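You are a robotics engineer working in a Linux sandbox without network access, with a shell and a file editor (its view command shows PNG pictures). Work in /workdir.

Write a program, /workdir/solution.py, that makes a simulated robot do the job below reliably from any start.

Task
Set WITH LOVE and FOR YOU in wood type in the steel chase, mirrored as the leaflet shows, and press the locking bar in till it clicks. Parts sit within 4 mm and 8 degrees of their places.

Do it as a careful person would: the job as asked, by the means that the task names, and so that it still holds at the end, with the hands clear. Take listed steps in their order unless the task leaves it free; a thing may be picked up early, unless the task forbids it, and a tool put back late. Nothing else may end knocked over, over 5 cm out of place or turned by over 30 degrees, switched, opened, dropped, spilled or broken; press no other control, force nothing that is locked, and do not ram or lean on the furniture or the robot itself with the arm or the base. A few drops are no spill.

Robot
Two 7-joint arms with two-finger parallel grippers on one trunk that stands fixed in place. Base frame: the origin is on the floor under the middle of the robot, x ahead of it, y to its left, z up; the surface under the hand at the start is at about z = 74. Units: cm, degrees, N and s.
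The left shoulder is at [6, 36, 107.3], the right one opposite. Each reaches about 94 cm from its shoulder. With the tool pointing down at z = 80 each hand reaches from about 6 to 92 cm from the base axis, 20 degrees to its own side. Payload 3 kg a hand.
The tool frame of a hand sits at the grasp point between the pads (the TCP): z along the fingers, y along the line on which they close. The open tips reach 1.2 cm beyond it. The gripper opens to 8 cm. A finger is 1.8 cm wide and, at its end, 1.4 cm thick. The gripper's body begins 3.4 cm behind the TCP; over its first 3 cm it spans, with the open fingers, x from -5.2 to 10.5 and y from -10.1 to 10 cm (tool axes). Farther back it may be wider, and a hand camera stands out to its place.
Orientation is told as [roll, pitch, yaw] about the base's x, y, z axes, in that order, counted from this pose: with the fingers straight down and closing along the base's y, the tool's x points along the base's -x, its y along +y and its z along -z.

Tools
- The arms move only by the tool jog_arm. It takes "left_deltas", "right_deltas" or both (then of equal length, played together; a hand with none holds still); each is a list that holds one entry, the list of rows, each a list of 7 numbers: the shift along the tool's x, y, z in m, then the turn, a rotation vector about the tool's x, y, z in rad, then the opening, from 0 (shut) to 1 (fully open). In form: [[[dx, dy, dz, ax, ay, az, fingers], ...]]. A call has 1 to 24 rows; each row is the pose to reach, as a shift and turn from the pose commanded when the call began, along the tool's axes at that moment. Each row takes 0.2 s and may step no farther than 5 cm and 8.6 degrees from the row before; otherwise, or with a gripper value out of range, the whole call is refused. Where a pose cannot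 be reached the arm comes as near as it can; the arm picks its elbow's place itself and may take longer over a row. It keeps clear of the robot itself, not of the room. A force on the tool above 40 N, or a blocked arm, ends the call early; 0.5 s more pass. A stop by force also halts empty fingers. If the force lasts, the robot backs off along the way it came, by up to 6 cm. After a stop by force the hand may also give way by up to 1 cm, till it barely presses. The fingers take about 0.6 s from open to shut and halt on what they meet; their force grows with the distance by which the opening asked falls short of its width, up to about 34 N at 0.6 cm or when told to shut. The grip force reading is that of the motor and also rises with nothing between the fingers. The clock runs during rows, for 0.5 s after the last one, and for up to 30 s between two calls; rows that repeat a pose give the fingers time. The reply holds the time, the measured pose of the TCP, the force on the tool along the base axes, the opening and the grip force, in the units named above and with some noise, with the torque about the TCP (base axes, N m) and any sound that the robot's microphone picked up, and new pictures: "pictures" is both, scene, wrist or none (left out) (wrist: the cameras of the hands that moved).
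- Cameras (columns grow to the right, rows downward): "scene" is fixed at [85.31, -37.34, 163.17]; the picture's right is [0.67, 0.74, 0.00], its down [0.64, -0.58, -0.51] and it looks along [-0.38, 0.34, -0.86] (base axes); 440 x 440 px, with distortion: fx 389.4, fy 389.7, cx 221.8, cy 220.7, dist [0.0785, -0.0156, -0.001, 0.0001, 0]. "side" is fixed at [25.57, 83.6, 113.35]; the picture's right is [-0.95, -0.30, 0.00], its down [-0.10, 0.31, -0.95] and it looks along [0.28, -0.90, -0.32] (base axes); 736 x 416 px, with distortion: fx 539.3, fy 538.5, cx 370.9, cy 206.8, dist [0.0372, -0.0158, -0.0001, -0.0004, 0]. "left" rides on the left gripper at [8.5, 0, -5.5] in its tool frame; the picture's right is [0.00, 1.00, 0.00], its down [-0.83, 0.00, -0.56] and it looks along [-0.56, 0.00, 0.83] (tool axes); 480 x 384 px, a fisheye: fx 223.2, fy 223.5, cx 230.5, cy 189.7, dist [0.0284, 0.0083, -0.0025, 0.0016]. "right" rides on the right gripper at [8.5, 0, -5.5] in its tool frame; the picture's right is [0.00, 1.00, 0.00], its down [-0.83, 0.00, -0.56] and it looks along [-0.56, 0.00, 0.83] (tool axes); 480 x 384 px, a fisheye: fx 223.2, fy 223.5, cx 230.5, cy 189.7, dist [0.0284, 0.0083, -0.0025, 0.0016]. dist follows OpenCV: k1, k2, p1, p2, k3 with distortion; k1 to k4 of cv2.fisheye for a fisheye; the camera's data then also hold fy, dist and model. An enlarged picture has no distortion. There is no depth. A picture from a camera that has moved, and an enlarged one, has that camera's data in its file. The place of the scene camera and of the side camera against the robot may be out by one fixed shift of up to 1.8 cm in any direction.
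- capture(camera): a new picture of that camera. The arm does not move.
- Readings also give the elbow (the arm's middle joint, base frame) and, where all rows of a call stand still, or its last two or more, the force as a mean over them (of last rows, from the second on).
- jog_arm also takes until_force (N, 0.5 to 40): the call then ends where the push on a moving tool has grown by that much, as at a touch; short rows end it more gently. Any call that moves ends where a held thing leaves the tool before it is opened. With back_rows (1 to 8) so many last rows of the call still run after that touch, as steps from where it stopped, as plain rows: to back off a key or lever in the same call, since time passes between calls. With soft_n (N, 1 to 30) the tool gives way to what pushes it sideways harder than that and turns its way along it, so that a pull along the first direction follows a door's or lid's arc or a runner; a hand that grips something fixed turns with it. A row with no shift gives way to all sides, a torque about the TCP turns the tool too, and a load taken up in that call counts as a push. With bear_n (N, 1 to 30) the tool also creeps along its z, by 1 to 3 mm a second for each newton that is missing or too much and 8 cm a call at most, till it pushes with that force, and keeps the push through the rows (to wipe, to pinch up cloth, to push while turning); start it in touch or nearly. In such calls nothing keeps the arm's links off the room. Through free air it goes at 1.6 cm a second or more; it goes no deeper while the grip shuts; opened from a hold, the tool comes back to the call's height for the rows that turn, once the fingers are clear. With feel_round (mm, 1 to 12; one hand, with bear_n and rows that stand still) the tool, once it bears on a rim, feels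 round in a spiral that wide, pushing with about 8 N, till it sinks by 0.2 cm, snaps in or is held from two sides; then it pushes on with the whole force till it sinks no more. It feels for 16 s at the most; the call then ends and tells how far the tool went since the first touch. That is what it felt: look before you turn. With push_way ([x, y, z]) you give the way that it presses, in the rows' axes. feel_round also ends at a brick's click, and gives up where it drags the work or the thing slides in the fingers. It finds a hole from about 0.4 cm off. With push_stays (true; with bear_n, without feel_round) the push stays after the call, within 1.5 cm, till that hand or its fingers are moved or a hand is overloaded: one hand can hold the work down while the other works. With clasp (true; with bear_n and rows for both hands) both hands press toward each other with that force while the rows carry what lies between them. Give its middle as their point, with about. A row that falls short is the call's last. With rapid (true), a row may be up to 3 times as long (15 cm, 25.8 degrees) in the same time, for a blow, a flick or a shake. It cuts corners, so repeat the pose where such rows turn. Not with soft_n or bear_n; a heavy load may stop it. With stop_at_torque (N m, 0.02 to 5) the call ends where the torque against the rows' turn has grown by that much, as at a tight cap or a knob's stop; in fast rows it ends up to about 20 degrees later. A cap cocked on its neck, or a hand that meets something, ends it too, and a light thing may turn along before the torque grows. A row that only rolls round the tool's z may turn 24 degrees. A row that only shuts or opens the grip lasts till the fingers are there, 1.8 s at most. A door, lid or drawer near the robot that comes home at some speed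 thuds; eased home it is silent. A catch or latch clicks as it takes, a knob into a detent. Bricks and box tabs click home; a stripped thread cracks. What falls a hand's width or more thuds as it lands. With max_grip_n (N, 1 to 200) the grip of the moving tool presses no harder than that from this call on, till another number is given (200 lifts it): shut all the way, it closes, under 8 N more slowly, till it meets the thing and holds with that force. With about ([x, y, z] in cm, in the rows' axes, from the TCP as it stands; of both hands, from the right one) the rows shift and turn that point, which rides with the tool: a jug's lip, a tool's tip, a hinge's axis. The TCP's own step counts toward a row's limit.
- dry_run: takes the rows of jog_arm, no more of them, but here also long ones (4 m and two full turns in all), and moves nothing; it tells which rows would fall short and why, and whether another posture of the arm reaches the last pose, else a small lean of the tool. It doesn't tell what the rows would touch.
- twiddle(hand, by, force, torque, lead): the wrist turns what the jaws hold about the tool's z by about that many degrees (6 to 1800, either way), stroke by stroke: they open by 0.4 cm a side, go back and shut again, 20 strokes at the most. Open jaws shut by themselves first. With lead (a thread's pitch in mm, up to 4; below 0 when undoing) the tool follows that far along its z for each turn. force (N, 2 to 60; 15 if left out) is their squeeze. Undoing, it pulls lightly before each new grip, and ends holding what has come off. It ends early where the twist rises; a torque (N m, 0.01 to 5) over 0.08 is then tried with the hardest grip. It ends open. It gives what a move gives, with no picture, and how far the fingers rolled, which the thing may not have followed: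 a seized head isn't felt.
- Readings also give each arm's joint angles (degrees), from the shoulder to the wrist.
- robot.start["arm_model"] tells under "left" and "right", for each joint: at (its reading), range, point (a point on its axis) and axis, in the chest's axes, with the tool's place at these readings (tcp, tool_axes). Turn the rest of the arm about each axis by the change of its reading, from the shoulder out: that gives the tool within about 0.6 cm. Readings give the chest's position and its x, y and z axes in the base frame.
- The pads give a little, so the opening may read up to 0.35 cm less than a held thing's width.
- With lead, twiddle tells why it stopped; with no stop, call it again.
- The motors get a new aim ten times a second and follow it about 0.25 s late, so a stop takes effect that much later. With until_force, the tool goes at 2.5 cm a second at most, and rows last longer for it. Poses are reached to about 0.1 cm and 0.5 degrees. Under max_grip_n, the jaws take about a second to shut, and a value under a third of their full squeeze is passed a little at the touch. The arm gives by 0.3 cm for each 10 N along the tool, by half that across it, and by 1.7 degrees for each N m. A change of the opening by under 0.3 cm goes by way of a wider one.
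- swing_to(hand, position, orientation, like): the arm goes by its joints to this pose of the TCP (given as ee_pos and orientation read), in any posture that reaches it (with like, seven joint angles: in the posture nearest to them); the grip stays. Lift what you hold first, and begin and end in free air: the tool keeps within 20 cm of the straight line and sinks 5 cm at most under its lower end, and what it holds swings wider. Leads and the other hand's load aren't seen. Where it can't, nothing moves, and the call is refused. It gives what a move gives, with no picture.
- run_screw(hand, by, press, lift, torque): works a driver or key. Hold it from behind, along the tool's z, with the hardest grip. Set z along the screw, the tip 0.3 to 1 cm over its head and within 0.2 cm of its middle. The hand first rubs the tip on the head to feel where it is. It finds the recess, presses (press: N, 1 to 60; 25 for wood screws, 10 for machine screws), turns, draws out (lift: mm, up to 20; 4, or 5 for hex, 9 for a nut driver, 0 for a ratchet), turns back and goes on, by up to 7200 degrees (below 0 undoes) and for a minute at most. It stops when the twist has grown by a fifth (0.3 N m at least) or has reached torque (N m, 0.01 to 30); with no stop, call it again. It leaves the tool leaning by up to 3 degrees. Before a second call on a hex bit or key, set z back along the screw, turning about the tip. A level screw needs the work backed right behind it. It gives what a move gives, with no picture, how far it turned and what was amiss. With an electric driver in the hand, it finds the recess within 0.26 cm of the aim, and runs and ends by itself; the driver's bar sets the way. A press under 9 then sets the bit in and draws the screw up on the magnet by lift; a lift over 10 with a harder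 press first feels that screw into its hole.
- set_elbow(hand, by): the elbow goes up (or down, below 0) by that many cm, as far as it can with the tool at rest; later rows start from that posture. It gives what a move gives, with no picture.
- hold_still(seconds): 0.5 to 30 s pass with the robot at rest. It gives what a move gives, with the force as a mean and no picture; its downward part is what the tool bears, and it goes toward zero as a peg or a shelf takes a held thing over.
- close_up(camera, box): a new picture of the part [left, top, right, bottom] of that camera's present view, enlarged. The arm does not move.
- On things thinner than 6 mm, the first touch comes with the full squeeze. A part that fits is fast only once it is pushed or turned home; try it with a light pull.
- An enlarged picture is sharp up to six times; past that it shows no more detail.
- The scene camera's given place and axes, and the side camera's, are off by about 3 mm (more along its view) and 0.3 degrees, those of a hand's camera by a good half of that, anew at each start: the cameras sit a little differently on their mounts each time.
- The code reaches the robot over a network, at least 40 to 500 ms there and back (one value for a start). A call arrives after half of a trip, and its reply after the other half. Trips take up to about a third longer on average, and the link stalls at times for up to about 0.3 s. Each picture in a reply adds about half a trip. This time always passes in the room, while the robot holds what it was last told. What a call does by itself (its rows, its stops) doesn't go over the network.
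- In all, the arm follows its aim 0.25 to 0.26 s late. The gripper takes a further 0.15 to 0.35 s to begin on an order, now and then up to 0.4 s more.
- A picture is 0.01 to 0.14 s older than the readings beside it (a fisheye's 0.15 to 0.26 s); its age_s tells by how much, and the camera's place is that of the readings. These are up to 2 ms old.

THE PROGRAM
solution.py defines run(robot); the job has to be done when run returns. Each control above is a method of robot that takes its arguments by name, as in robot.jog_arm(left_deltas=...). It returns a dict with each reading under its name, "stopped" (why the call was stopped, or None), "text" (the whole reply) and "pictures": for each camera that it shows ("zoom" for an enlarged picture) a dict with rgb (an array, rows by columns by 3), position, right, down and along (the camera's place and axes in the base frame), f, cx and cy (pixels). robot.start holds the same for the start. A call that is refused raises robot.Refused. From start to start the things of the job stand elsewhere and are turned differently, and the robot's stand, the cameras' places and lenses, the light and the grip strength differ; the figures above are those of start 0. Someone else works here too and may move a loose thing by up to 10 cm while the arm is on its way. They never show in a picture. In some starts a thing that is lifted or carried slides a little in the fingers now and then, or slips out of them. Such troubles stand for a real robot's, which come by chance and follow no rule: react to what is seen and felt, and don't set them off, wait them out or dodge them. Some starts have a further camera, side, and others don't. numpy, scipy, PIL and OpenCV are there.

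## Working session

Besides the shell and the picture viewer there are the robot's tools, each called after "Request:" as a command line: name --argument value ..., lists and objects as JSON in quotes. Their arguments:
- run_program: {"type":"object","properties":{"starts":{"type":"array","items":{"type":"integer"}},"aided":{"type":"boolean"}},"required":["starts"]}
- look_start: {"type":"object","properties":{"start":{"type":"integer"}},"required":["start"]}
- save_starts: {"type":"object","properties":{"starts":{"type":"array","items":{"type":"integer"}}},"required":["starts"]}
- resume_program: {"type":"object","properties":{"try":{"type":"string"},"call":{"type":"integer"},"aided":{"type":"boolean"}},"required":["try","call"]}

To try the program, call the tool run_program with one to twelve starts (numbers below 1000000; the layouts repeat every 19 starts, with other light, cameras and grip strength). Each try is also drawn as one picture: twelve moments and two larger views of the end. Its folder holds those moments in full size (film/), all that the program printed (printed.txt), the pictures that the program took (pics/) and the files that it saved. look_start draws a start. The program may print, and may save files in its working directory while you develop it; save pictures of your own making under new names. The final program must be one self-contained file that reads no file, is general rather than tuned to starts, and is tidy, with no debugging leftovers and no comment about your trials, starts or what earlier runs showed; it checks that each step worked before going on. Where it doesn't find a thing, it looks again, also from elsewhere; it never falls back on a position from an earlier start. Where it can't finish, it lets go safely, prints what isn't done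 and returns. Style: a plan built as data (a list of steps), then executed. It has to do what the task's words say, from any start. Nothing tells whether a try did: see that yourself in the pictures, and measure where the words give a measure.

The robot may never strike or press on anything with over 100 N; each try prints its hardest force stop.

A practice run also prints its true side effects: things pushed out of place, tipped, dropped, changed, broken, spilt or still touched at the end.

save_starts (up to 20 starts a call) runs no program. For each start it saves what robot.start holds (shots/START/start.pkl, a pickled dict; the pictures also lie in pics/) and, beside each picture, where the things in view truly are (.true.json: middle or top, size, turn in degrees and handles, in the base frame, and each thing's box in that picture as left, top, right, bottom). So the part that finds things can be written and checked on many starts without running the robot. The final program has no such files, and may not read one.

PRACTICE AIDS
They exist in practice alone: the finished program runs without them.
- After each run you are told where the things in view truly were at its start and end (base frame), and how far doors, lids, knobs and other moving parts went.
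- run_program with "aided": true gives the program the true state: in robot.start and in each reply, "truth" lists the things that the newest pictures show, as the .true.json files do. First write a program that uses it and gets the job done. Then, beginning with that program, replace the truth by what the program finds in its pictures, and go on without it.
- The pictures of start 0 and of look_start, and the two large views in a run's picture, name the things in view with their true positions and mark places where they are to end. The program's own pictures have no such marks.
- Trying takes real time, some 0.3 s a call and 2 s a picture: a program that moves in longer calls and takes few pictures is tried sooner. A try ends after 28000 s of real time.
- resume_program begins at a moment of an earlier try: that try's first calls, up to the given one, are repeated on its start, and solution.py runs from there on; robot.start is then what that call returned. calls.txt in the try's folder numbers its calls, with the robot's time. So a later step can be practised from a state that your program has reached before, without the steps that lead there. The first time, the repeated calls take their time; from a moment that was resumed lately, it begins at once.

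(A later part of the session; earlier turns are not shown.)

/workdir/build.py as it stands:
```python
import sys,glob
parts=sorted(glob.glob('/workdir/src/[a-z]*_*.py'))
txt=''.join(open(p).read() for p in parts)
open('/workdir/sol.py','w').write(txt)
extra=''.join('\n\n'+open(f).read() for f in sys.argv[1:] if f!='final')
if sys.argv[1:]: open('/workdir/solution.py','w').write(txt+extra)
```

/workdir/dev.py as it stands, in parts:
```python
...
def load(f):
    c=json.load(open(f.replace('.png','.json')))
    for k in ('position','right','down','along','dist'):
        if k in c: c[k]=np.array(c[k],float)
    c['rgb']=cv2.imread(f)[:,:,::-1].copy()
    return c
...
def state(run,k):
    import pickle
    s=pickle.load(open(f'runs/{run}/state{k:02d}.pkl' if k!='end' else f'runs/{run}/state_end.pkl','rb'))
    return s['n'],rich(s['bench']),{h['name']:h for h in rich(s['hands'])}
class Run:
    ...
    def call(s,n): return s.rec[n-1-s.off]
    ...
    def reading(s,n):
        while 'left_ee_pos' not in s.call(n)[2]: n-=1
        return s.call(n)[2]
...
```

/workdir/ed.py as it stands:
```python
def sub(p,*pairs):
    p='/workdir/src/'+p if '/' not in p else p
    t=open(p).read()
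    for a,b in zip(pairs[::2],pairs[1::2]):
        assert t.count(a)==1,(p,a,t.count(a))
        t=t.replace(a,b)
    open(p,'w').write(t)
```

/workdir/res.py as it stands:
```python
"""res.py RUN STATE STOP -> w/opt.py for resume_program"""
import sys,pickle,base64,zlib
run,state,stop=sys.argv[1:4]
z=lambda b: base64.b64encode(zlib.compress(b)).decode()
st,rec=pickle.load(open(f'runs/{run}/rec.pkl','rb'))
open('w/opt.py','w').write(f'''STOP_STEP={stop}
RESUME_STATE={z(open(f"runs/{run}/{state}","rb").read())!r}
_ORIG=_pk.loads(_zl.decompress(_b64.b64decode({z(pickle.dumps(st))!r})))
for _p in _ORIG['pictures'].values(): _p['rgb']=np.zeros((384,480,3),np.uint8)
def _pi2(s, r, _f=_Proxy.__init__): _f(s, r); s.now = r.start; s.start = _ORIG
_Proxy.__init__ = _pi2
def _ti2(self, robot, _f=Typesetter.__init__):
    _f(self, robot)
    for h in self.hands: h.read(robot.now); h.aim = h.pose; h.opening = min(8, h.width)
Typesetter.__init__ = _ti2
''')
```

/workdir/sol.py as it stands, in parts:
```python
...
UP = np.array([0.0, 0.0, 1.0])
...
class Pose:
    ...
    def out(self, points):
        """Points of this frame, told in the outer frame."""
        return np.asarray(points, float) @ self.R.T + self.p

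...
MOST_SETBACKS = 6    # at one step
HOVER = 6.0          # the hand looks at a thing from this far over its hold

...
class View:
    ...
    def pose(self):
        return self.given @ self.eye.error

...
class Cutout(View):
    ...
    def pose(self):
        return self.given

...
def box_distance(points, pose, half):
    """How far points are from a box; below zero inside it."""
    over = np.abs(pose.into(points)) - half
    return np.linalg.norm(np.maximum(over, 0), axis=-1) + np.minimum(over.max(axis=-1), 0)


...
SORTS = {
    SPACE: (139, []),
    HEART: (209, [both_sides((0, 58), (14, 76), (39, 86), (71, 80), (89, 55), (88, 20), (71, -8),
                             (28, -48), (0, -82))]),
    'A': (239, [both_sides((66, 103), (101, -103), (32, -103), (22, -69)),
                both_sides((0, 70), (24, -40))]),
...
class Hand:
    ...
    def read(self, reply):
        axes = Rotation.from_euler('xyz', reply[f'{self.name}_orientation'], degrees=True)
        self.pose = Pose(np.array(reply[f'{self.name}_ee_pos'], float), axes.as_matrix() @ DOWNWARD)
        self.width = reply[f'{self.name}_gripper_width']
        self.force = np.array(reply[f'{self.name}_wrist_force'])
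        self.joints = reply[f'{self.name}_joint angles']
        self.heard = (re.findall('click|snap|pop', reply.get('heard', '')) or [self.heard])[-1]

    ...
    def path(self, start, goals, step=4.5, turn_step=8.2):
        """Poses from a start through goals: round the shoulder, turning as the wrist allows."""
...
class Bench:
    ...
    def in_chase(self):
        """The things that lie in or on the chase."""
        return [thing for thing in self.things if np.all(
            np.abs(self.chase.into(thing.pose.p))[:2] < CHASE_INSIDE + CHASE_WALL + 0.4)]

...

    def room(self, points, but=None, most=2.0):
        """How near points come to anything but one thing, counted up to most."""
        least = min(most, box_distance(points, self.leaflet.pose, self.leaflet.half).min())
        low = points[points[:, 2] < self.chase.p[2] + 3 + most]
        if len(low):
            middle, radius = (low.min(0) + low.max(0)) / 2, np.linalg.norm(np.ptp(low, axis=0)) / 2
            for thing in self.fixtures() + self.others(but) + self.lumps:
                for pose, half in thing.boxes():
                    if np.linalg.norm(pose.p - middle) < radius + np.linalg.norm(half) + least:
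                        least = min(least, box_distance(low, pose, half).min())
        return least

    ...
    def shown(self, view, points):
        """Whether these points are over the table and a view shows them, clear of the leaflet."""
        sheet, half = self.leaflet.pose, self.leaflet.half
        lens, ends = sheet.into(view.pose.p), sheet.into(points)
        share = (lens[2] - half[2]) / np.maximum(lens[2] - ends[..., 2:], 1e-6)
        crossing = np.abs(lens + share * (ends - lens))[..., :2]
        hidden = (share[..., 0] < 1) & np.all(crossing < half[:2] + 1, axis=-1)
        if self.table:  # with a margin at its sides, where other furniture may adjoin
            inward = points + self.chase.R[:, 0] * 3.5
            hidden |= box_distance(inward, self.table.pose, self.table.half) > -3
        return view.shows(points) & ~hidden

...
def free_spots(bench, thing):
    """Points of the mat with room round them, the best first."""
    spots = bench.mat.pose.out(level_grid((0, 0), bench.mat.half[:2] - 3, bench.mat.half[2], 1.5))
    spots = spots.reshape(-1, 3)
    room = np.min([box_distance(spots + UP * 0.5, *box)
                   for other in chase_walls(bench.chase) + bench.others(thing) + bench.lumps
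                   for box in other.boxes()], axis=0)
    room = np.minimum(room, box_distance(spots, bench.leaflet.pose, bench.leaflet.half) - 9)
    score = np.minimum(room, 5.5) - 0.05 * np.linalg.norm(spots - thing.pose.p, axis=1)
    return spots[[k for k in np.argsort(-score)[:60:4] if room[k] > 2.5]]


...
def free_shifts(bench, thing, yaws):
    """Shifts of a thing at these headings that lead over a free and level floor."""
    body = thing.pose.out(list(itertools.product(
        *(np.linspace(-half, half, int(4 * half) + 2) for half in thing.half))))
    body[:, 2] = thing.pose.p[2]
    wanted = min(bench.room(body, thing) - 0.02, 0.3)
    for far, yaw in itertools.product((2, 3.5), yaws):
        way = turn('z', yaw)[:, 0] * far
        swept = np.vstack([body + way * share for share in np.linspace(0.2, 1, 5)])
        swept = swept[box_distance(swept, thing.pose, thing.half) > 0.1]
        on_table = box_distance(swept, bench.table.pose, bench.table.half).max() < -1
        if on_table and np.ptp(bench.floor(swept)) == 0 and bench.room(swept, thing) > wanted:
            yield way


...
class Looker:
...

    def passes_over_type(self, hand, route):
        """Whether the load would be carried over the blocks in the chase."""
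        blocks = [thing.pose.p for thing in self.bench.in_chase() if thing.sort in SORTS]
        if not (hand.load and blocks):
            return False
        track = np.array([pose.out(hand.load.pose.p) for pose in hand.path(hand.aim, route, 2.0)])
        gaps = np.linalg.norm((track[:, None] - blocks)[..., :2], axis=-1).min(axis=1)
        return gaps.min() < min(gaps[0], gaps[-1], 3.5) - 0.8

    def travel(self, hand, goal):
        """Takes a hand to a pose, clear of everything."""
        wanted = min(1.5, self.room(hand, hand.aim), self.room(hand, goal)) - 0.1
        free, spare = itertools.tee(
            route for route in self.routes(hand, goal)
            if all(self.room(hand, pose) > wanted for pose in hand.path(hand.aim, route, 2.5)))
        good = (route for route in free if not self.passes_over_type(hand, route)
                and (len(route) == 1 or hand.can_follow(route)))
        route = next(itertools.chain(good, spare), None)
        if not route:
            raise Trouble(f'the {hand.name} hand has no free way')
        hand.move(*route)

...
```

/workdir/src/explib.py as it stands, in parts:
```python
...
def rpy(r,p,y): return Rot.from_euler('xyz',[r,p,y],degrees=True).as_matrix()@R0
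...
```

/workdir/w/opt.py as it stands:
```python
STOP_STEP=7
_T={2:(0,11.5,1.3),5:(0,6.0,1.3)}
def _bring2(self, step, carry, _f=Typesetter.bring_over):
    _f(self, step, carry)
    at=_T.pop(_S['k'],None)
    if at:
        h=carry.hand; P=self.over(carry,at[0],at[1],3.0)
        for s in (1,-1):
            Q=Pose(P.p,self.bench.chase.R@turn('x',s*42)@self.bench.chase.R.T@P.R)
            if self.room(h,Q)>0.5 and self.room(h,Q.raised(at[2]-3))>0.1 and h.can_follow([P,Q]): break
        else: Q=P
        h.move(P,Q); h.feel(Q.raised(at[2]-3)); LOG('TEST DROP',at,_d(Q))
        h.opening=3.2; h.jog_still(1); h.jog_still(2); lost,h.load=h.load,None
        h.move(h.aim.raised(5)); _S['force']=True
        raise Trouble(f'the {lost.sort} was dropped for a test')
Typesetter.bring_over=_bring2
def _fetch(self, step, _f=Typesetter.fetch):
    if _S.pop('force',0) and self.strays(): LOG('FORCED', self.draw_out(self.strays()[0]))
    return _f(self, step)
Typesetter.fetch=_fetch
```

```bash
cd /workdir && python3 - <<'EOF'
from dev import *
import sol
np.set_printoptions(precision=2, suppress=True, linewidth=200)
R=Run('029_start304')
for n in range(725,737):
    name,kw,rep=R.call(n)
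    rows=[np.array(v[0]) for k,v in kw.items() if 'deltas' in k]
    print(n,name,[k for k in kw],len(rows[0]) if rows else '',rep.get('t'),rep.get('left_ee_pos'),rep.get('left_orientation'),rep.get('left_gripper_width'),rep.get('left_wrist_force'),rep.get('heard'),(rep.get('stopped') or '')[:70], rep['text'][:80] if name=='dry_run' else '')
    if n in (731,732,733) and name=='jog_arm':
        r=R.reading(n-1); P=sol.Pose(np.array(r['left_ee_pos']),rpy(*r['left_orientation']))
        print(P.out(rows[0][:,:3]*100), rep['left_joint angles'])
EOF
```

```text
725 jog_arm ['left_deltas', 'until_force'] 9 1030.1 [44.14, 12.36, 76.27] [0.5, -0.3, -8.1] 3.76 [-1.7, 0.4, 1.0] None  
726 jog_arm ['left_deltas'] 2 1031.2 [44.14, 12.38, 76.28] [0.5, -0.3, -8.1] 3.76 [0.9, 0.1, -0.5] None  
727 jog_arm ['left_deltas'] 2 1032.3 [43.89, 12.46, 76.3] [0.5, -0.4, -8.1] 3.76 [0.4, 0.3, 0.6] None  
728 jog_arm ['left_deltas'] 1 1033.6 [43.9, 12.42, 76.31] [0.0, -0.2, -8.1] 2.11 [0.3, -0.2, -0.5] None  
729 jog_arm ['left_deltas'] 2 1034.7 [43.9, 12.42, 76.32] [0.0, -0.2, -8.1] 2.11 [0.3, -0.2, -0.3] None  
730 jog_arm ['left_deltas'] 8 1037.0 [43.87, 12.38, 82.3] [0.0, -0.2, -8.1] 2.11 [-0.5, 0.3, 0.1] None  
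731 jog_arm ['left_deltas'] 20 1041.9 [47.63, 15.82, 81.64] [0.4, 25.2, -163.9] 2.11 [0.0, 0.0, -0.2] None  
[[44.06 12.55 82.27]
 [44.24 12.71 82.24]
 [44.43 12.88 82.21]
 [44.62 13.04 82.18]
 [44.8  13.21 82.15]
 [44.99 13.38 82.12]
 [45.18 13.54 82.09]
 [45.36 13.71 82.06]
 [45.55 13.87 82.03]
 [45.74 14.04 82.  ]
 [45.92 14.2  81.98]
 [46.11 14.37 81.95]
 [46.3  14.54 81.92]
 [46.48 14.7  81.89]
 [46.67 14.87 81.86]
 [46.86 15.03 81.83]
 [47.04 15.2  81.8 ]
 [47.23 15.37 81.77]
 [47.42 15.53 81.74]
 [47.6  15.7  81.71]] [4.5, 16.9, 17.5, 142.9, -91.1, 19.4, -56.1]
732 jog_arm ['left_deltas'] 3 1043.2 [48.07, 16.19, 81.69] [0.3, 27.7, -179.8] 2.11 [-0.8, 0.6, -0.3] None  
[[47.82 15.99 81.61]
 [48.   16.15 81.58]
 [48.   16.15 81.58]] [2.7, 18.0, 16.3, 140.9, -112.0, 13.6, -53.3]
733 jog_arm ['left_deltas'] 2 1044.4 [48.01, 16.05, 79.21] [0.3, 27.7, -179.8] 0.0 [-0.5, -0.3, -0.2] None  
[[48.05 16.13 79.19]
 [48.05 16.13 79.19]] [0.6, 22.7, 19.0, 139.1, -117.6, 16.5, -48.3]
734 jog_arm ['left_deltas'] 20 1045.3 [47.91, 16.14, 79.25] [0.3, 27.7, -179.8] 0.0 [-0.8, 0.1, 1.3] thud stopped in row 1 (left hand): the held thing left the tool; the comman 
735 jog_arm ['left_deltas'] 20 1050.1 [39.09, 47.57, 100.09] [-0.1, 3.8, -23.3] 0.0 [-0.2, -0.2, 0.2] None  
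736 jog_arm ['left_deltas'] 4 1051.6 [37.09, 51.99, 103.31] [0.0, 0.1, 0.0] 0.0 [0.8, -0.1, -0.7] None  
```

```bash
cd /workdir && for r in runs/0[12]*; do n=$(grep -c "slipped out" $r/printed.txt 2>/dev/null); f=$(grep -m1 "was found" $r/printed.txt 2>/dev/null); e=$(tail -1 $r/printed.txt | cut -c1-30); [ "$n" != 0 -o -n "$f" ] && echo "$r slips $n | $f | $e"; done | awk '{print}' | tail -75; cat runs/0[12]*/printed.txt | grep -c "slipped out"
```

```text
runs/011_start2 slips 2 |  | 
runs/012_start0 slips 1 |  | Stopped: something is in the w
runs/012_start3 slips 1 |  | Stopped: the U does not go dow
runs/014_start0 slips 2 |  | Not in place: U, heart, lockin
runs/014_start6 slips 3 |  | Not in place: E.
runs/016_start10 slips 1 | Trouble: no O was found. | Not in place: O, U, heart, loc
runs/016_start20 slips 4 |  | Both lines are set and locked.
runs/016_start21 slips 1 |  | Both lines are set and locked.
runs/016_start23 slips 2 |  | Both lines are set and locked.
runs/016_start24 slips 1 |  | Not in place: heart, F, O, R, 
runs/016_start26 slips 3 | Trouble: no Y was found. | Not in place: Y, O, U, heart, 
runs/016_start27 slips 1 | Trouble: no space was found. | Not in place: space, L, O, V, 
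runs/017_start13 slips 1 |  | Both lines are set and locked.
runs/017_start18 slips 2 |  | Both lines are set and locked.
runs/018_start101 slips 5 |  | Both lines are set and locked.
runs/018_start103 slips 5 |  | Both lines are set and locked.
runs/018_start106 slips 1 |  | Both lines are set and locked.
runs/019_start110 slips 2 |  | Both lines are set and locked.
runs/019_start111 slips 2 |  | Both lines are set and locked.
runs/019_start112 slips 4 |  | Both lines are set and locked.
runs/019_start113 slips 2 | Trouble: no Y was found. | Not in place: W, I, T, H, spac
runs/019_start114 slips 2 |  | Both lines are set and locked.
runs/019_start115 slips 2 |  | Both lines are set and locked.
runs/019_start116 slips 2 |  | Both lines are set and locked.
runs/019_start48 slips 1 |  | Not in place: L, O, V, E, hear
runs/022_start113 slips 1 | Trouble: no W was found. | Not in place: W, I, T, H, spac
runs/022_start200 slips 1 |  | Both lines are set and locked.
runs/022_start202 slips 1 |  | Both lines are set and locked.
runs/022_start203 slips 1 |  | Both lines are set and locked.
runs/022_start205 slips 1 |  | Both lines are set and locked.
runs/022_start48 slips 0 | Trouble: no O was found. | Not in place: L, O, U, heart, 
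runs/023_start207 slips 0 | Trouble: no F was found. | Both lines are set and locked.
runs/023_start208 slips 1 | Trouble: no I was found. | Both lines are set and locked.
runs/023_start212 slips 1 |  | Both lines are set and locked.
runs/023_start213 slips 2 |  | Both lines are set and locked.
runs/026_start302 slips 1 |  | Both lines are set and locked.
runs/026_start304 slips 1 |  | Both lines are set and locked.
runs/026_start305 slips 1 |  | Both lines are set and locked.
runs/026_start306 slips 3 |  | Both lines are set and locked.
runs/026_start307 slips 1 |  | Both lines are set and locked.
runs/026_start311 slips 1 |  | Both lines are set and locked.
runs/027_start304 slips 1 |  | Not in place: space, L, O, V, 
runs/027_start306 slips 1 |  | Both lines are set and locked.
runs/027_start312 slips 2 |  | Both lines are set and locked.
runs/027_start316 slips 4 |  | Both lines are set and locked.
runs/029_start0 slips 1 |  | Not in place: O, V, E, heart, 
runs/029_start304 slips 1 | Trouble: no H was found. | Not in place: H, space, L, O, 
runs/029_start306 slips 1 |  | Not in place: O, V, E, heart, 
81
```

```bash
cd /workdir && cat > t78.py <<'EOF'
"""where real slips happened and where the thing was found next"""
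from dev import *
import re, pickle, os
np.set_printoptions(precision=1, suppress=True, linewidth=200)
for d in sorted(glob.glob('runs/0[12]*')):
    if not os.path.exists(d+'/log.txt') or not os.path.exists(d+'/rec.pkl'): continue
    L=open(d+'/log.txt').read().split('\n')
    ev=[(i,l) for i,l in enumerate(L) if '!!' in l and 'slipped out' in l]
    if not ev: continue
    st,rec=pickle.load(open(d+'/rec.pkl','rb'))
    for i,l in ev:
        n=int(l[1:].split()[0]); sort=re.search('the (.*) slipped',l).group(1)
        if n>len(rec): continue
        m=n
        h='left' if 'left_deltas' in rec[m-1][1] else 'right'
        while m>1 and rec[m-2][2].get(h+'_gripper_width',9)<0.6: m-=1
        name,kw,rep=rec[m-1]; k=m-1
        while h+'_ee_pos' not in rec[k-1][2]: k-=1
        a=np.array(rec[k-1][2][h+'_ee_pos']); b=np.array(rep[h+'_ee_pos'])
        ctx=[x for x in L[i-4:i] if ' ! ' in x or '] ! ' in x]; ctx=ctx[0].split('! ')[1].split()[0] if ctx else 'set'
        j=next((j for j in range(i,len(L)) if 'mat [' in L[j]),None); found=[]; edge=None
        if j:
            tb=[float(x) for x in re.findall(r'-?\d+\.\d*',L[j].split('table')[1])]
            ch=[float(x) for x in re.findall(r'-?\d+\.\d*',next(x for x in L if '] chase [' in x).split('chase [')[1])]
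            edge=ch[0]+tb[0]-tb[3]
            for x in L[j+1:j+30]:
                if '====' in x: break
                if f' {sort}@' in x: found.append(np.array([float(v) for v in re.findall(r'-?\d+\.\d*',x.split('@')[1].split(']')[0])]))
        f=min(found,key=lambda p:np.linalg.norm(p-b)) if found else None
        print(d[5:],n,sort[:7],ctx,a,b,'stop' if rep['stopped'] else '    ','edge %.1f'%(b[0]-edge) if edge else '', None if f is None else ((f-b)[:2],round(np.linalg.norm((f-b)[:2]),1)))
EOF
python3 t78.py > w/slips.txt; wc -l w/slips.txt; cat w/slips.txt | sed 's/array//; s/np.float64//; s/  */ /g' | cut -c1-150
```

```text
68 w/slips.txt
014_start0 425 T set [ 63.9 -36.2 82.6] [ 71.8 -12.9 82.7] stop edge 32.3 (([ -3.9, -11. ]), (11.7))
014_start0 965 space set [ 63.2 -27.2 83.5] [57.3 0.8 82.3] stop edge 17.8 (([-5. , 0.2]), (5.0))
014_start6 767 V set [48.4 25.4 83.5] [52.5 6.7 82.4] stop edge 28.0 (([-2.6, 12. ]), (12.3))
014_start6 879 E set [48.3 28.4 83.6] [52.5 9.1 82.4] edge 28.0 (([-0.7, 0.6]), (0.9))
014_start6 1108 Y set [27.8 21.2 82.6] [40.3 5.2 82.2] stop edge 15.8 (([-5.8, 7.4]), (9.4))
016_start10 616 F put_down [ 44. -18.9 82. ] [ 43.8 -19.9 81.7] edge 14.8 (([0.5, 3.4]), (3.4))
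016_start20 180 W pick [36.2 11.8 76.5] [36.2 11.8 82.1] stop edge 11.4 (([-0.1, -0. ]), (0.1))
016_start20 464 V set [ 28. -21.8 82.6] [52.4 -3.3 82.3] stop edge 27.6 (([-12.1, 6.8]), (13.9))
016_start20 812 Y put_down [54.3 8.7 82.4] [50.8 8.8 82. ] stop edge 26.1 (([ 1.2, -0.1]), (1.2))
016_start21 597 F set [ 33.7 -38.4 82.6] [ 44.3 -16.5 82.5] stop edge 15.3 (([-2.7, -5.1]), (5.8))
016_start23 457 V put_down [ 70.9 -23. 81.7] [ 58.3 -32. 81.7] stop edge 24.1 None
016_start23 733 F pick [ 71. -31.1 75.5] [ 71. -31.1 81.5] edge 36.7 (([-0.1, 0.3]), (0.3))
016_start24 541 E set [70.2 26.4 83.6] [68.2 14. 82.8] stop edge 28.7 (([0.4, 4.9]), (4.9))
016_start26 940 O set [47.9 31.1 83.5] [54.6 6.8 82.4] stop edge 14.6 (([-1.8, 5.5]), (5.8))
016_start26 1203 Y put_down [43.6 25.9 82.3] [46.6 25.2 81.9] stop edge 6.6 None
016_start26 1276 O pick [61.5 27.9 76.6] [61.2 27.6 82.6] edge 21.2 None
016_start27 1224 F set [ 47.3 -36.5 83.4] [ 47.5 -21.8 82.8] stop edge 18.5 (([-0.5, -8.1]), (8.1))
017_start13 154 spacing pick [47.8 -5.5 76.4] [47.8 -5.5 81.1] stop edge 13.3 (([0., 1.]), (1.0))
017_start18 176 spacing set [48.6 16. 82.5] [50.9 7.1 81.7] stop edge 21.9 (([0.4, 6. ]), (6.0))
017_start18 976 space set [ 37.2 -30.1 83.5] [45.8 -2.5 82.4] stop edge 16.9 (([ -5.5, -17.2]), (18.1))
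018_start101 338 H set [38.7 18.7 83.5] [48.4 4.9 82.7] stop edge 23.9 (([-5., 10.]), (11.2))
018_start101 1060 O set [45.4 28.1 83.6] [42.6 7. 82.3] stop edge 18.1 (([ 2.5, -10.5]), (10.8))
018_start101 1212 heart pick [38. 25.7 77.5] [38. 25.7 83.5] stop edge 13.5 (([-0.1, -0.1]), (0.1))
018_start101 1365 locking pick [32.3 0.5 77.7] [32.3 0.5 83.6] stop edge 7.8 (([ 0.3, -0.1]), (0.3))
018_start101 1496 locking set [32.4 0.4 83.6] [ 38.6 -10.4 83.8] stop edge 14.1 (([-4. , 7.2]), (8.2))
018_start103 376 T set [ 53.3 -37. 83.5] [ 59.1 -16.6 82.9] stop edge 29.6 (([ -0.4, -11.6]), (11.6))
018_start103 735 O set [43.3 7.4 83.6] [57.5 -5.3 82.4] stop edge 28.0 None
018_start103 1282 O put_down [51.9 7.5 82.8] [51.6 7.6 82.2] stop edge 22.1 (([ 3.2, -13.2]), (13.5))
018_start103 1579 U put_down [60.5 24.9 81.6] [56.9 20.6 81.6] stop edge 27.4 None
018_start103 1878 locking pick [37.2 -9.4 77.7] [37.2 -9.4 83.7] stop edge 7.7 (([0.3, 0. ]), (0.3))
018_start106 294 I set [ 51.4 -25.9 83.4] [ 57.1 -22.8 83.6] stop edge 22.8 (([-3.6, -2.7]), (4.5))
019_start110 473 L set [56.4 -3.5 82.1] [56.4 -3.5 82.1] edge 27.2 (([10.8, -2.2]), (11.1))
019_start110 921 O set [49.6 -9.9 82.3] [49.6 -9.9 82.3] edge 18.2 (([-2.6, 3.6]), (4.4))
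019_start111 260 W set [51.2 -5.2 82.3] [51.2 -5.2 82.3] edge 27.2 (([ 0., -0.]), (0.1))
019_start111 509 space set [49.9 1.9 78.4] [49.9 1.8 78.4] edge 25.9 (([1.6, 0.3]), (1.6))
019_start112 281 W set [49.1 -6.7 82.4] [49.1 -6.7 82.4] edge 24.9 (([ 3.9, -0.8]), (4.0))
019_start112 840 O set [51.5 38. 82.6] [51.5 36.8 82.6] stop edge 27.3 (([0., 1.]), (1.0))
019_start112 1222 space set [45.5 2.2 82.3] [45.5 2.2 82.3] edge 21.3 (([-5.7, 2.9]), (6.4))
019_start112 1533 U set [50.7 18.7 83.6] [45.6 11.2 82.8] stop edge 21.4 (([3.9, 6.1]), (7.2))
019_start113 381 space set [57.2 3.2 82.2] [57.2 3.2 82.2] edge 28.0 (([-3.1, -0.1]), (3.1))
019_start113 1270 locking set [56.7 -0.7 82.8] [56.7 -0.7 82.8] edge 28.8 (([1. , 0.6]), (1.2))
019_start114 428 T set [67.3 -3.2 82.3] [67.3 -3.2 82.3] edge 28.0 (([-2.4, 1. ]), (2.6))
019_start114 2443 space set [60.2 -0.9 82.3] [60.2 -0.9 82.3] edge 21.0 (([4.4, 1.7]), (4.7))
019_start115 1074 O set [44.6 -4.8 79.8] [44.6 -4.8 79.8] edge 20.8 (([ 5.2, -0.9]), (5.2))
019_start115 1425 heart set [46.1 -1.8 82.4] [46.1 -1.8 82.4] edge 22.4 (([6.9, 8.9]), (11.3))
019_start116 298 T set [56.3 -7.8 82.3] [56.3 -7.8 82.3] edge 27.0 (([-0.1, -0.3]), (0.3))
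019_start116 452 L set [57.1 -1.4 82.4] [57.1 -1.4 82.4] edge 27.9 (([-2.6, -0.3]), (2.6))
019_start48 380 L set [55.6 2.5 82.5] [55.5 2.5 82.5] edge 25.8 None
022_start113 755 V put_down [ 48.5 -35.9 81.6] [ 52.6 -28.6 81.5] stop edge 23.1 (([-1. , -1.4]), (1.7))
022_start200 810 R put_down [54.8 6.9 83.8] [43. 8.4 82.8] stop edge 13.5 None
022_start202 525 R put_down [71.3 26.2 82.5] [60. 28.1 89.9] stop edge 26.0 (([ 3.3, -0.6]), (3.4))
022_start203 832 F set [ 46.4 -22.2 83.5] [ 51.6 -12. 82.4] stop edge 17.4 (([-1.2, -2.3]), (2.6))
022_start205 1170 U set [63.4 32. 82.6] [52.2 10.8 82.4] stop edge 22.7 (([3.7, 6.9]), (7.9))
023_start208 914 heart set [43.6 28.6 83.5] [45. 14. 82.9] stop edge 16.0 (([-0.6, 11.3]), (11.3))
023_start212 1421 locking set [37.7 37.5 82.8] [48.6 24.1 82.7] stop edge 24.1 (([-5.5, 10.4]), (11.8))
023_start213 1011 heart set [37. -0. 82.6] [ 52.5 -12.6 82.2] edge 18.2 (([-2.7, 2.1]), (3.4))
023_start213 1660 U set [57.6 23.6 83.5] [53.5 5.7 82.5] stop edge 19.2 (([1.7, 7.3]), (7.5))
027_start304 702 space set [63.4 17.1 83.5] [66.3 5.1 82.6] stop edge 27.6 (([-2.1, 2.9]), (3.6))
027_start306 1231 heart set [39.4 32.3 82.5] [47.3 3.8 82.3] stop edge 18.3 (([0.3, 5. ]), (5.0))
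027_start312 684 H pick [53.4 11.2 76.9] [53.4 11.3 83. ] edge 24.4 None
027_start312 913 H pick [48.8 6. 76.6] [48.8 6.1 82.7] stop edge 19.8 (([-0.9, -0.2]), (0.9))
027_start316 447 H put_down [60.1 26.2 82.6] [59.9 26.8 82.2] stop edge 24.9 (([5.3, 1. ]), (5.4))
027_start316 1103 E put_down [70.9 4.8 82.9] [62.3 20.6 82.8] stop edge 27.3 (([ 2.5, -5.4]), (6.0))
027_start316 1683 U put_down [58.2 17.1 82.9] [57.8 17.4 82.5] stop edge 22.8 None
027_start316 2050 heart set [ 58.3 -27.4 83.5] [52.7 8.9 82.2] stop edge 17.7 (([-4.6, -3.4]), (5.8))
029_start0 949 space put_down [ 64.5 -33.3 81.6] [ 64. -29.6 81.7] stop edge 24.5 (([-3.5, -3.1]), (4.7))
029_start304 733 H put_down [48.1 16.2 81.7] [48. 16.1 79.2] edge 9.3 None
029_start306 195 W pick [58.6 23.7 76.5] [58.5 23.9 82.3] edge 29.5 (([1.2, 0.5]), (1.3))
```

```bash
cd /workdir && cat > w/e.py <<'EOF'
from ed import sub
sub('j_ways.py', """    score = np.minimum(room, 5.5) - 0.05 * np.linalg.norm(spots - thing.pose.p, axis=1)
    return spots[[k for k in np.argsort(-score)[:60:4] if room[k] > 2.5]]
""", """    score = (np.minimum(room, 5.5) + 0.3 * np.minimum(bench.margin(spots), SAFE_MARGIN)
             - 0.05 * np.linalg.norm(spots - thing.pose.p, axis=1))
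    return spots[[k for k in np.argsort(-score) if room[k] > 2.5][:60:4]]
""", '''"""Points of the mat with room round them, the best first."""''',
'''"""Points of the mat with room round them and well inside the table, the best first."""''',
"""        on_table = box_distance(swept, bench.table.pose, bench.table.half).max() < -1
        if on_table and""", """        on_table = bench.margin(swept).min() > 1
        if on_table and""")
sub('b_const.py', """HOVER = 6.0 """, """SAFE_MARGIN = 16.0   # a block that falls this far from the table's edge stays on the table
HOVER = 6.0 """)
sub('i_bench.py', """    def room(self, points, but=None, most=2.0):
""", '''    def margin(self, points):
        """How far inside the table's edge each point is."""
        return -box_distance(points, self.table.pose, self.table.half)

    def room(self, points, but=None, most=2.0):
''', """            inward = points + self.chase.R[:, 0] * 3.5
            hidden |= box_distance(inward, self.table.pose, self.table.half) > -3
""", """            hidden |= self.margin(points + self.chase.R[:, 0] * 3.5) < 3
""")
s=open('src/k_work.py').read()
a=s.index('    def passes_over_type'); b=s.index('    def travel')
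s=s[:a]+'''    def is_careless(self, hand, route):
        """Whether the load would go over the blocks in the chase, or toward the table's edge."""
        if not hand.load:
            return False
        track = np.array([pose.out(hand.load.pose.p) for pose in hand.path(hand.aim, route, 2.0)])
        blocks = [thing.pose.p for thing in self.bench.in_chase() if thing.sort in SORTS]
        offsets = track[:, None] - np.reshape(blocks, (-1, 3))
        off_type = np.linalg.norm(offsets[..., :2], axis=-1).min(axis=1, initial=3.5)
        off_edge = np.minimum(self.bench.margin(track), SAFE_MARGIN - 4)
        return any(gaps.min() < gaps[[0, -1]].min() - 0.8 for gaps in (off_type, off_edge))

'''+s[b:]
s=s.replace('self.passes_over_type(','self.is_careless(')
open('src/k_work.py','w').write(s)
EOF
PYTHONPATH=. python3 w/e.py && python3 build.py && awk 'length>100' sol.py; grep -n passes_over_type dbg.py mock.py
cat > t79.py <<'EOF'
from dev import *
from sol import *
np.set_printoptions(precision=1, suppress=True, linewidth=220)
for run in ['029_start304','029_start306','029_start9']+[f'027_start{s}' for s in range(312,319)]:
    n,B,H=state(run,1)
    out=[]
    for t in B.things:
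        if t.sort in SORTS and t.pose.R[2,2]<0.99:
            sp=free_spots(B,t); out.append((len(sp),round(B.margin(sp)[0]),round(B.margin(sp).min()),round(np.linalg.norm(sp[0]-t.pose.p)),round(B.room(sp[:1]+UP*1.9,t,most=6),1)))
    print(run,'chase margin',B.margin(B.chase.p).round(1),[o[:4] for o in out])
EOF
python3 t79.py; n=$(grep -n "does not reach" runs/029_start0/log.txt | head -1 | cut -d: -f1); sed -n "$((n-8)),$((n+3))p" runs/029_start0/log.txt | cut -c1-230
```

```text
mock.py:43:        def move(*r): over[0]+=bool(T.passes_over_type(h,list(r))); over[1]+=len(r)>1; return mv(h,*r)
029_start304 chase margin 23.5 [(15, 24, 10, 6), (15, 16, 13, 26), (15, 15, 12, 14)]
029_start306 chase margin 23.7 [(15, 16, 9, 21), (15, 16, 12, 5), (15, 22, 10, 13), (15, 22, 13, 7)]
029_start9 chase margin 23.5 [(15, 16, 8, 13), (15, 16, 11, 15), (15, 16, 11, 23), (15, 20, 11, 6)]
027_start312 chase margin 23.5 [(15, 24, 9, 7), (15, 24, 13, 12), (15, 21, 9, 20), (15, 22, 18, 7)]
027_start313 chase margin 23.8 [(15, 16, 9, 13), (15, 16, 9, 15), (15, 16, 12, 23), (15, 21, 12, 6)]
027_start314 chase margin 23.8 [(15, 16, 12, 23), (15, 24, 12, 21), (15, 24, 12, 10)]
027_start315 chase margin 23.5 [(15, 16, 10, 17)]
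027_start316 chase margin 23.5 [(15, 24, 16, 26), (15, 24, 16, 13), (15, 25, 16, 11)]
027_start317 chase margin 23.5 []
027_start318 chase margin 23.5 [(15, 16, 14, 21), (15, 18, 13, 6)]
[ 342  492.2]    dry right hand would fall short: row 8, 9, 10 (row 8: joint 2, 7 at its end (1 is at the shoulder); short by 1.0 cm and 114.0 degrees; another posture of the arm reaches the last pose)
[ 347  508.1]    dry right hand would fall short: row 5, 6, 7, 8 (row 5: joint 2, 7 at its end (1 is at the shoulder); short by 1.0 cm and 26.0 degrees; another posture of the arm reaches the last pose)
[ 348  508.1]  > pick left I@[ 51.68 -10.4   75.55] tilt90 yaw147.0 take [ 52.04 -10.28  76.59] yaw-161.1 lean-20.0 roll-0.0 open4.1 leave [ 52.4  -19.11  76.83] yaw-120.0 lean50.0 roll-0.0
[ 350  514.5]   > confirm left I@[ 51.68 -10.4   75.55] tilt90 yaw147.0
[ 351  514.5]   = True I@[ 51.79 -10.41  75.56] tilt90 yaw21.4 in chase [-11.5  -10.95  -0.55] mf 0.04
[ 355  520.0]     jog {'until_force': 3.0} [ 52.22 -10.32  76.58] [   0.   -19.8 -160.7] F [0.  0.1 0.1] w 4.09 
[ 361  527.7]  > put_down left [ 52.82 -18.38  76.12] yaw60.0 lean-20.0 roll-0.0
[ 364  534.4]     jog {'until_force': 2.5} [ 52.26 -18.93  77.29] [   0.1   50.1 -119.9] F [ 0.3 -0.9  0. ] w 2.44 
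[ 364  534.4]  ! put_down the left arm does not reach where it was sent
[ 364  534.4] ! stage the left arm does not reach where it was sent
[ 364  534.4] !! the left arm does not reach where it was sent
[ 364  534.4] > clear_hands
```

```bash
cd /workdir && sed -i 's/T.passes_over_type(/T.is_careless(/' mock.py && export OMP_NUM_THREADS=1 && echo STOP_STEP=99 > w/opt.py && python3 build.py && python3 build.py dbg.py w/opt.py && (timeout 550 python3 mock.py 012_start6 > w/m1.txt 2>&1 & timeout 550 python3 mock.py 012_start9:0.03 > w/m2.txt 2>&1; wait); tail -4 w/m1.txt w/m2.txt | cut -c1-220; cp -r src w/bak/src_030
```

```text
tail: option used in invalid context -- 4
```

```bash
cd /workdir && for f in w/m1.txt w/m2.txt; do tail -n 5 $f | cut -c1-240; done
```

```text
012_start6 [] sim 814 cpu 12 over type, detours [0, 6]
Trouble: the O slipped out of the fingers.
Trouble: the O slipped out of the fingers.
Trouble: the O slipped out of the fingers.
Trouble: the U slipped out of the fingers.
012_start9 [] sim 1072 cpu 15 over type, detours [0, 7]
```

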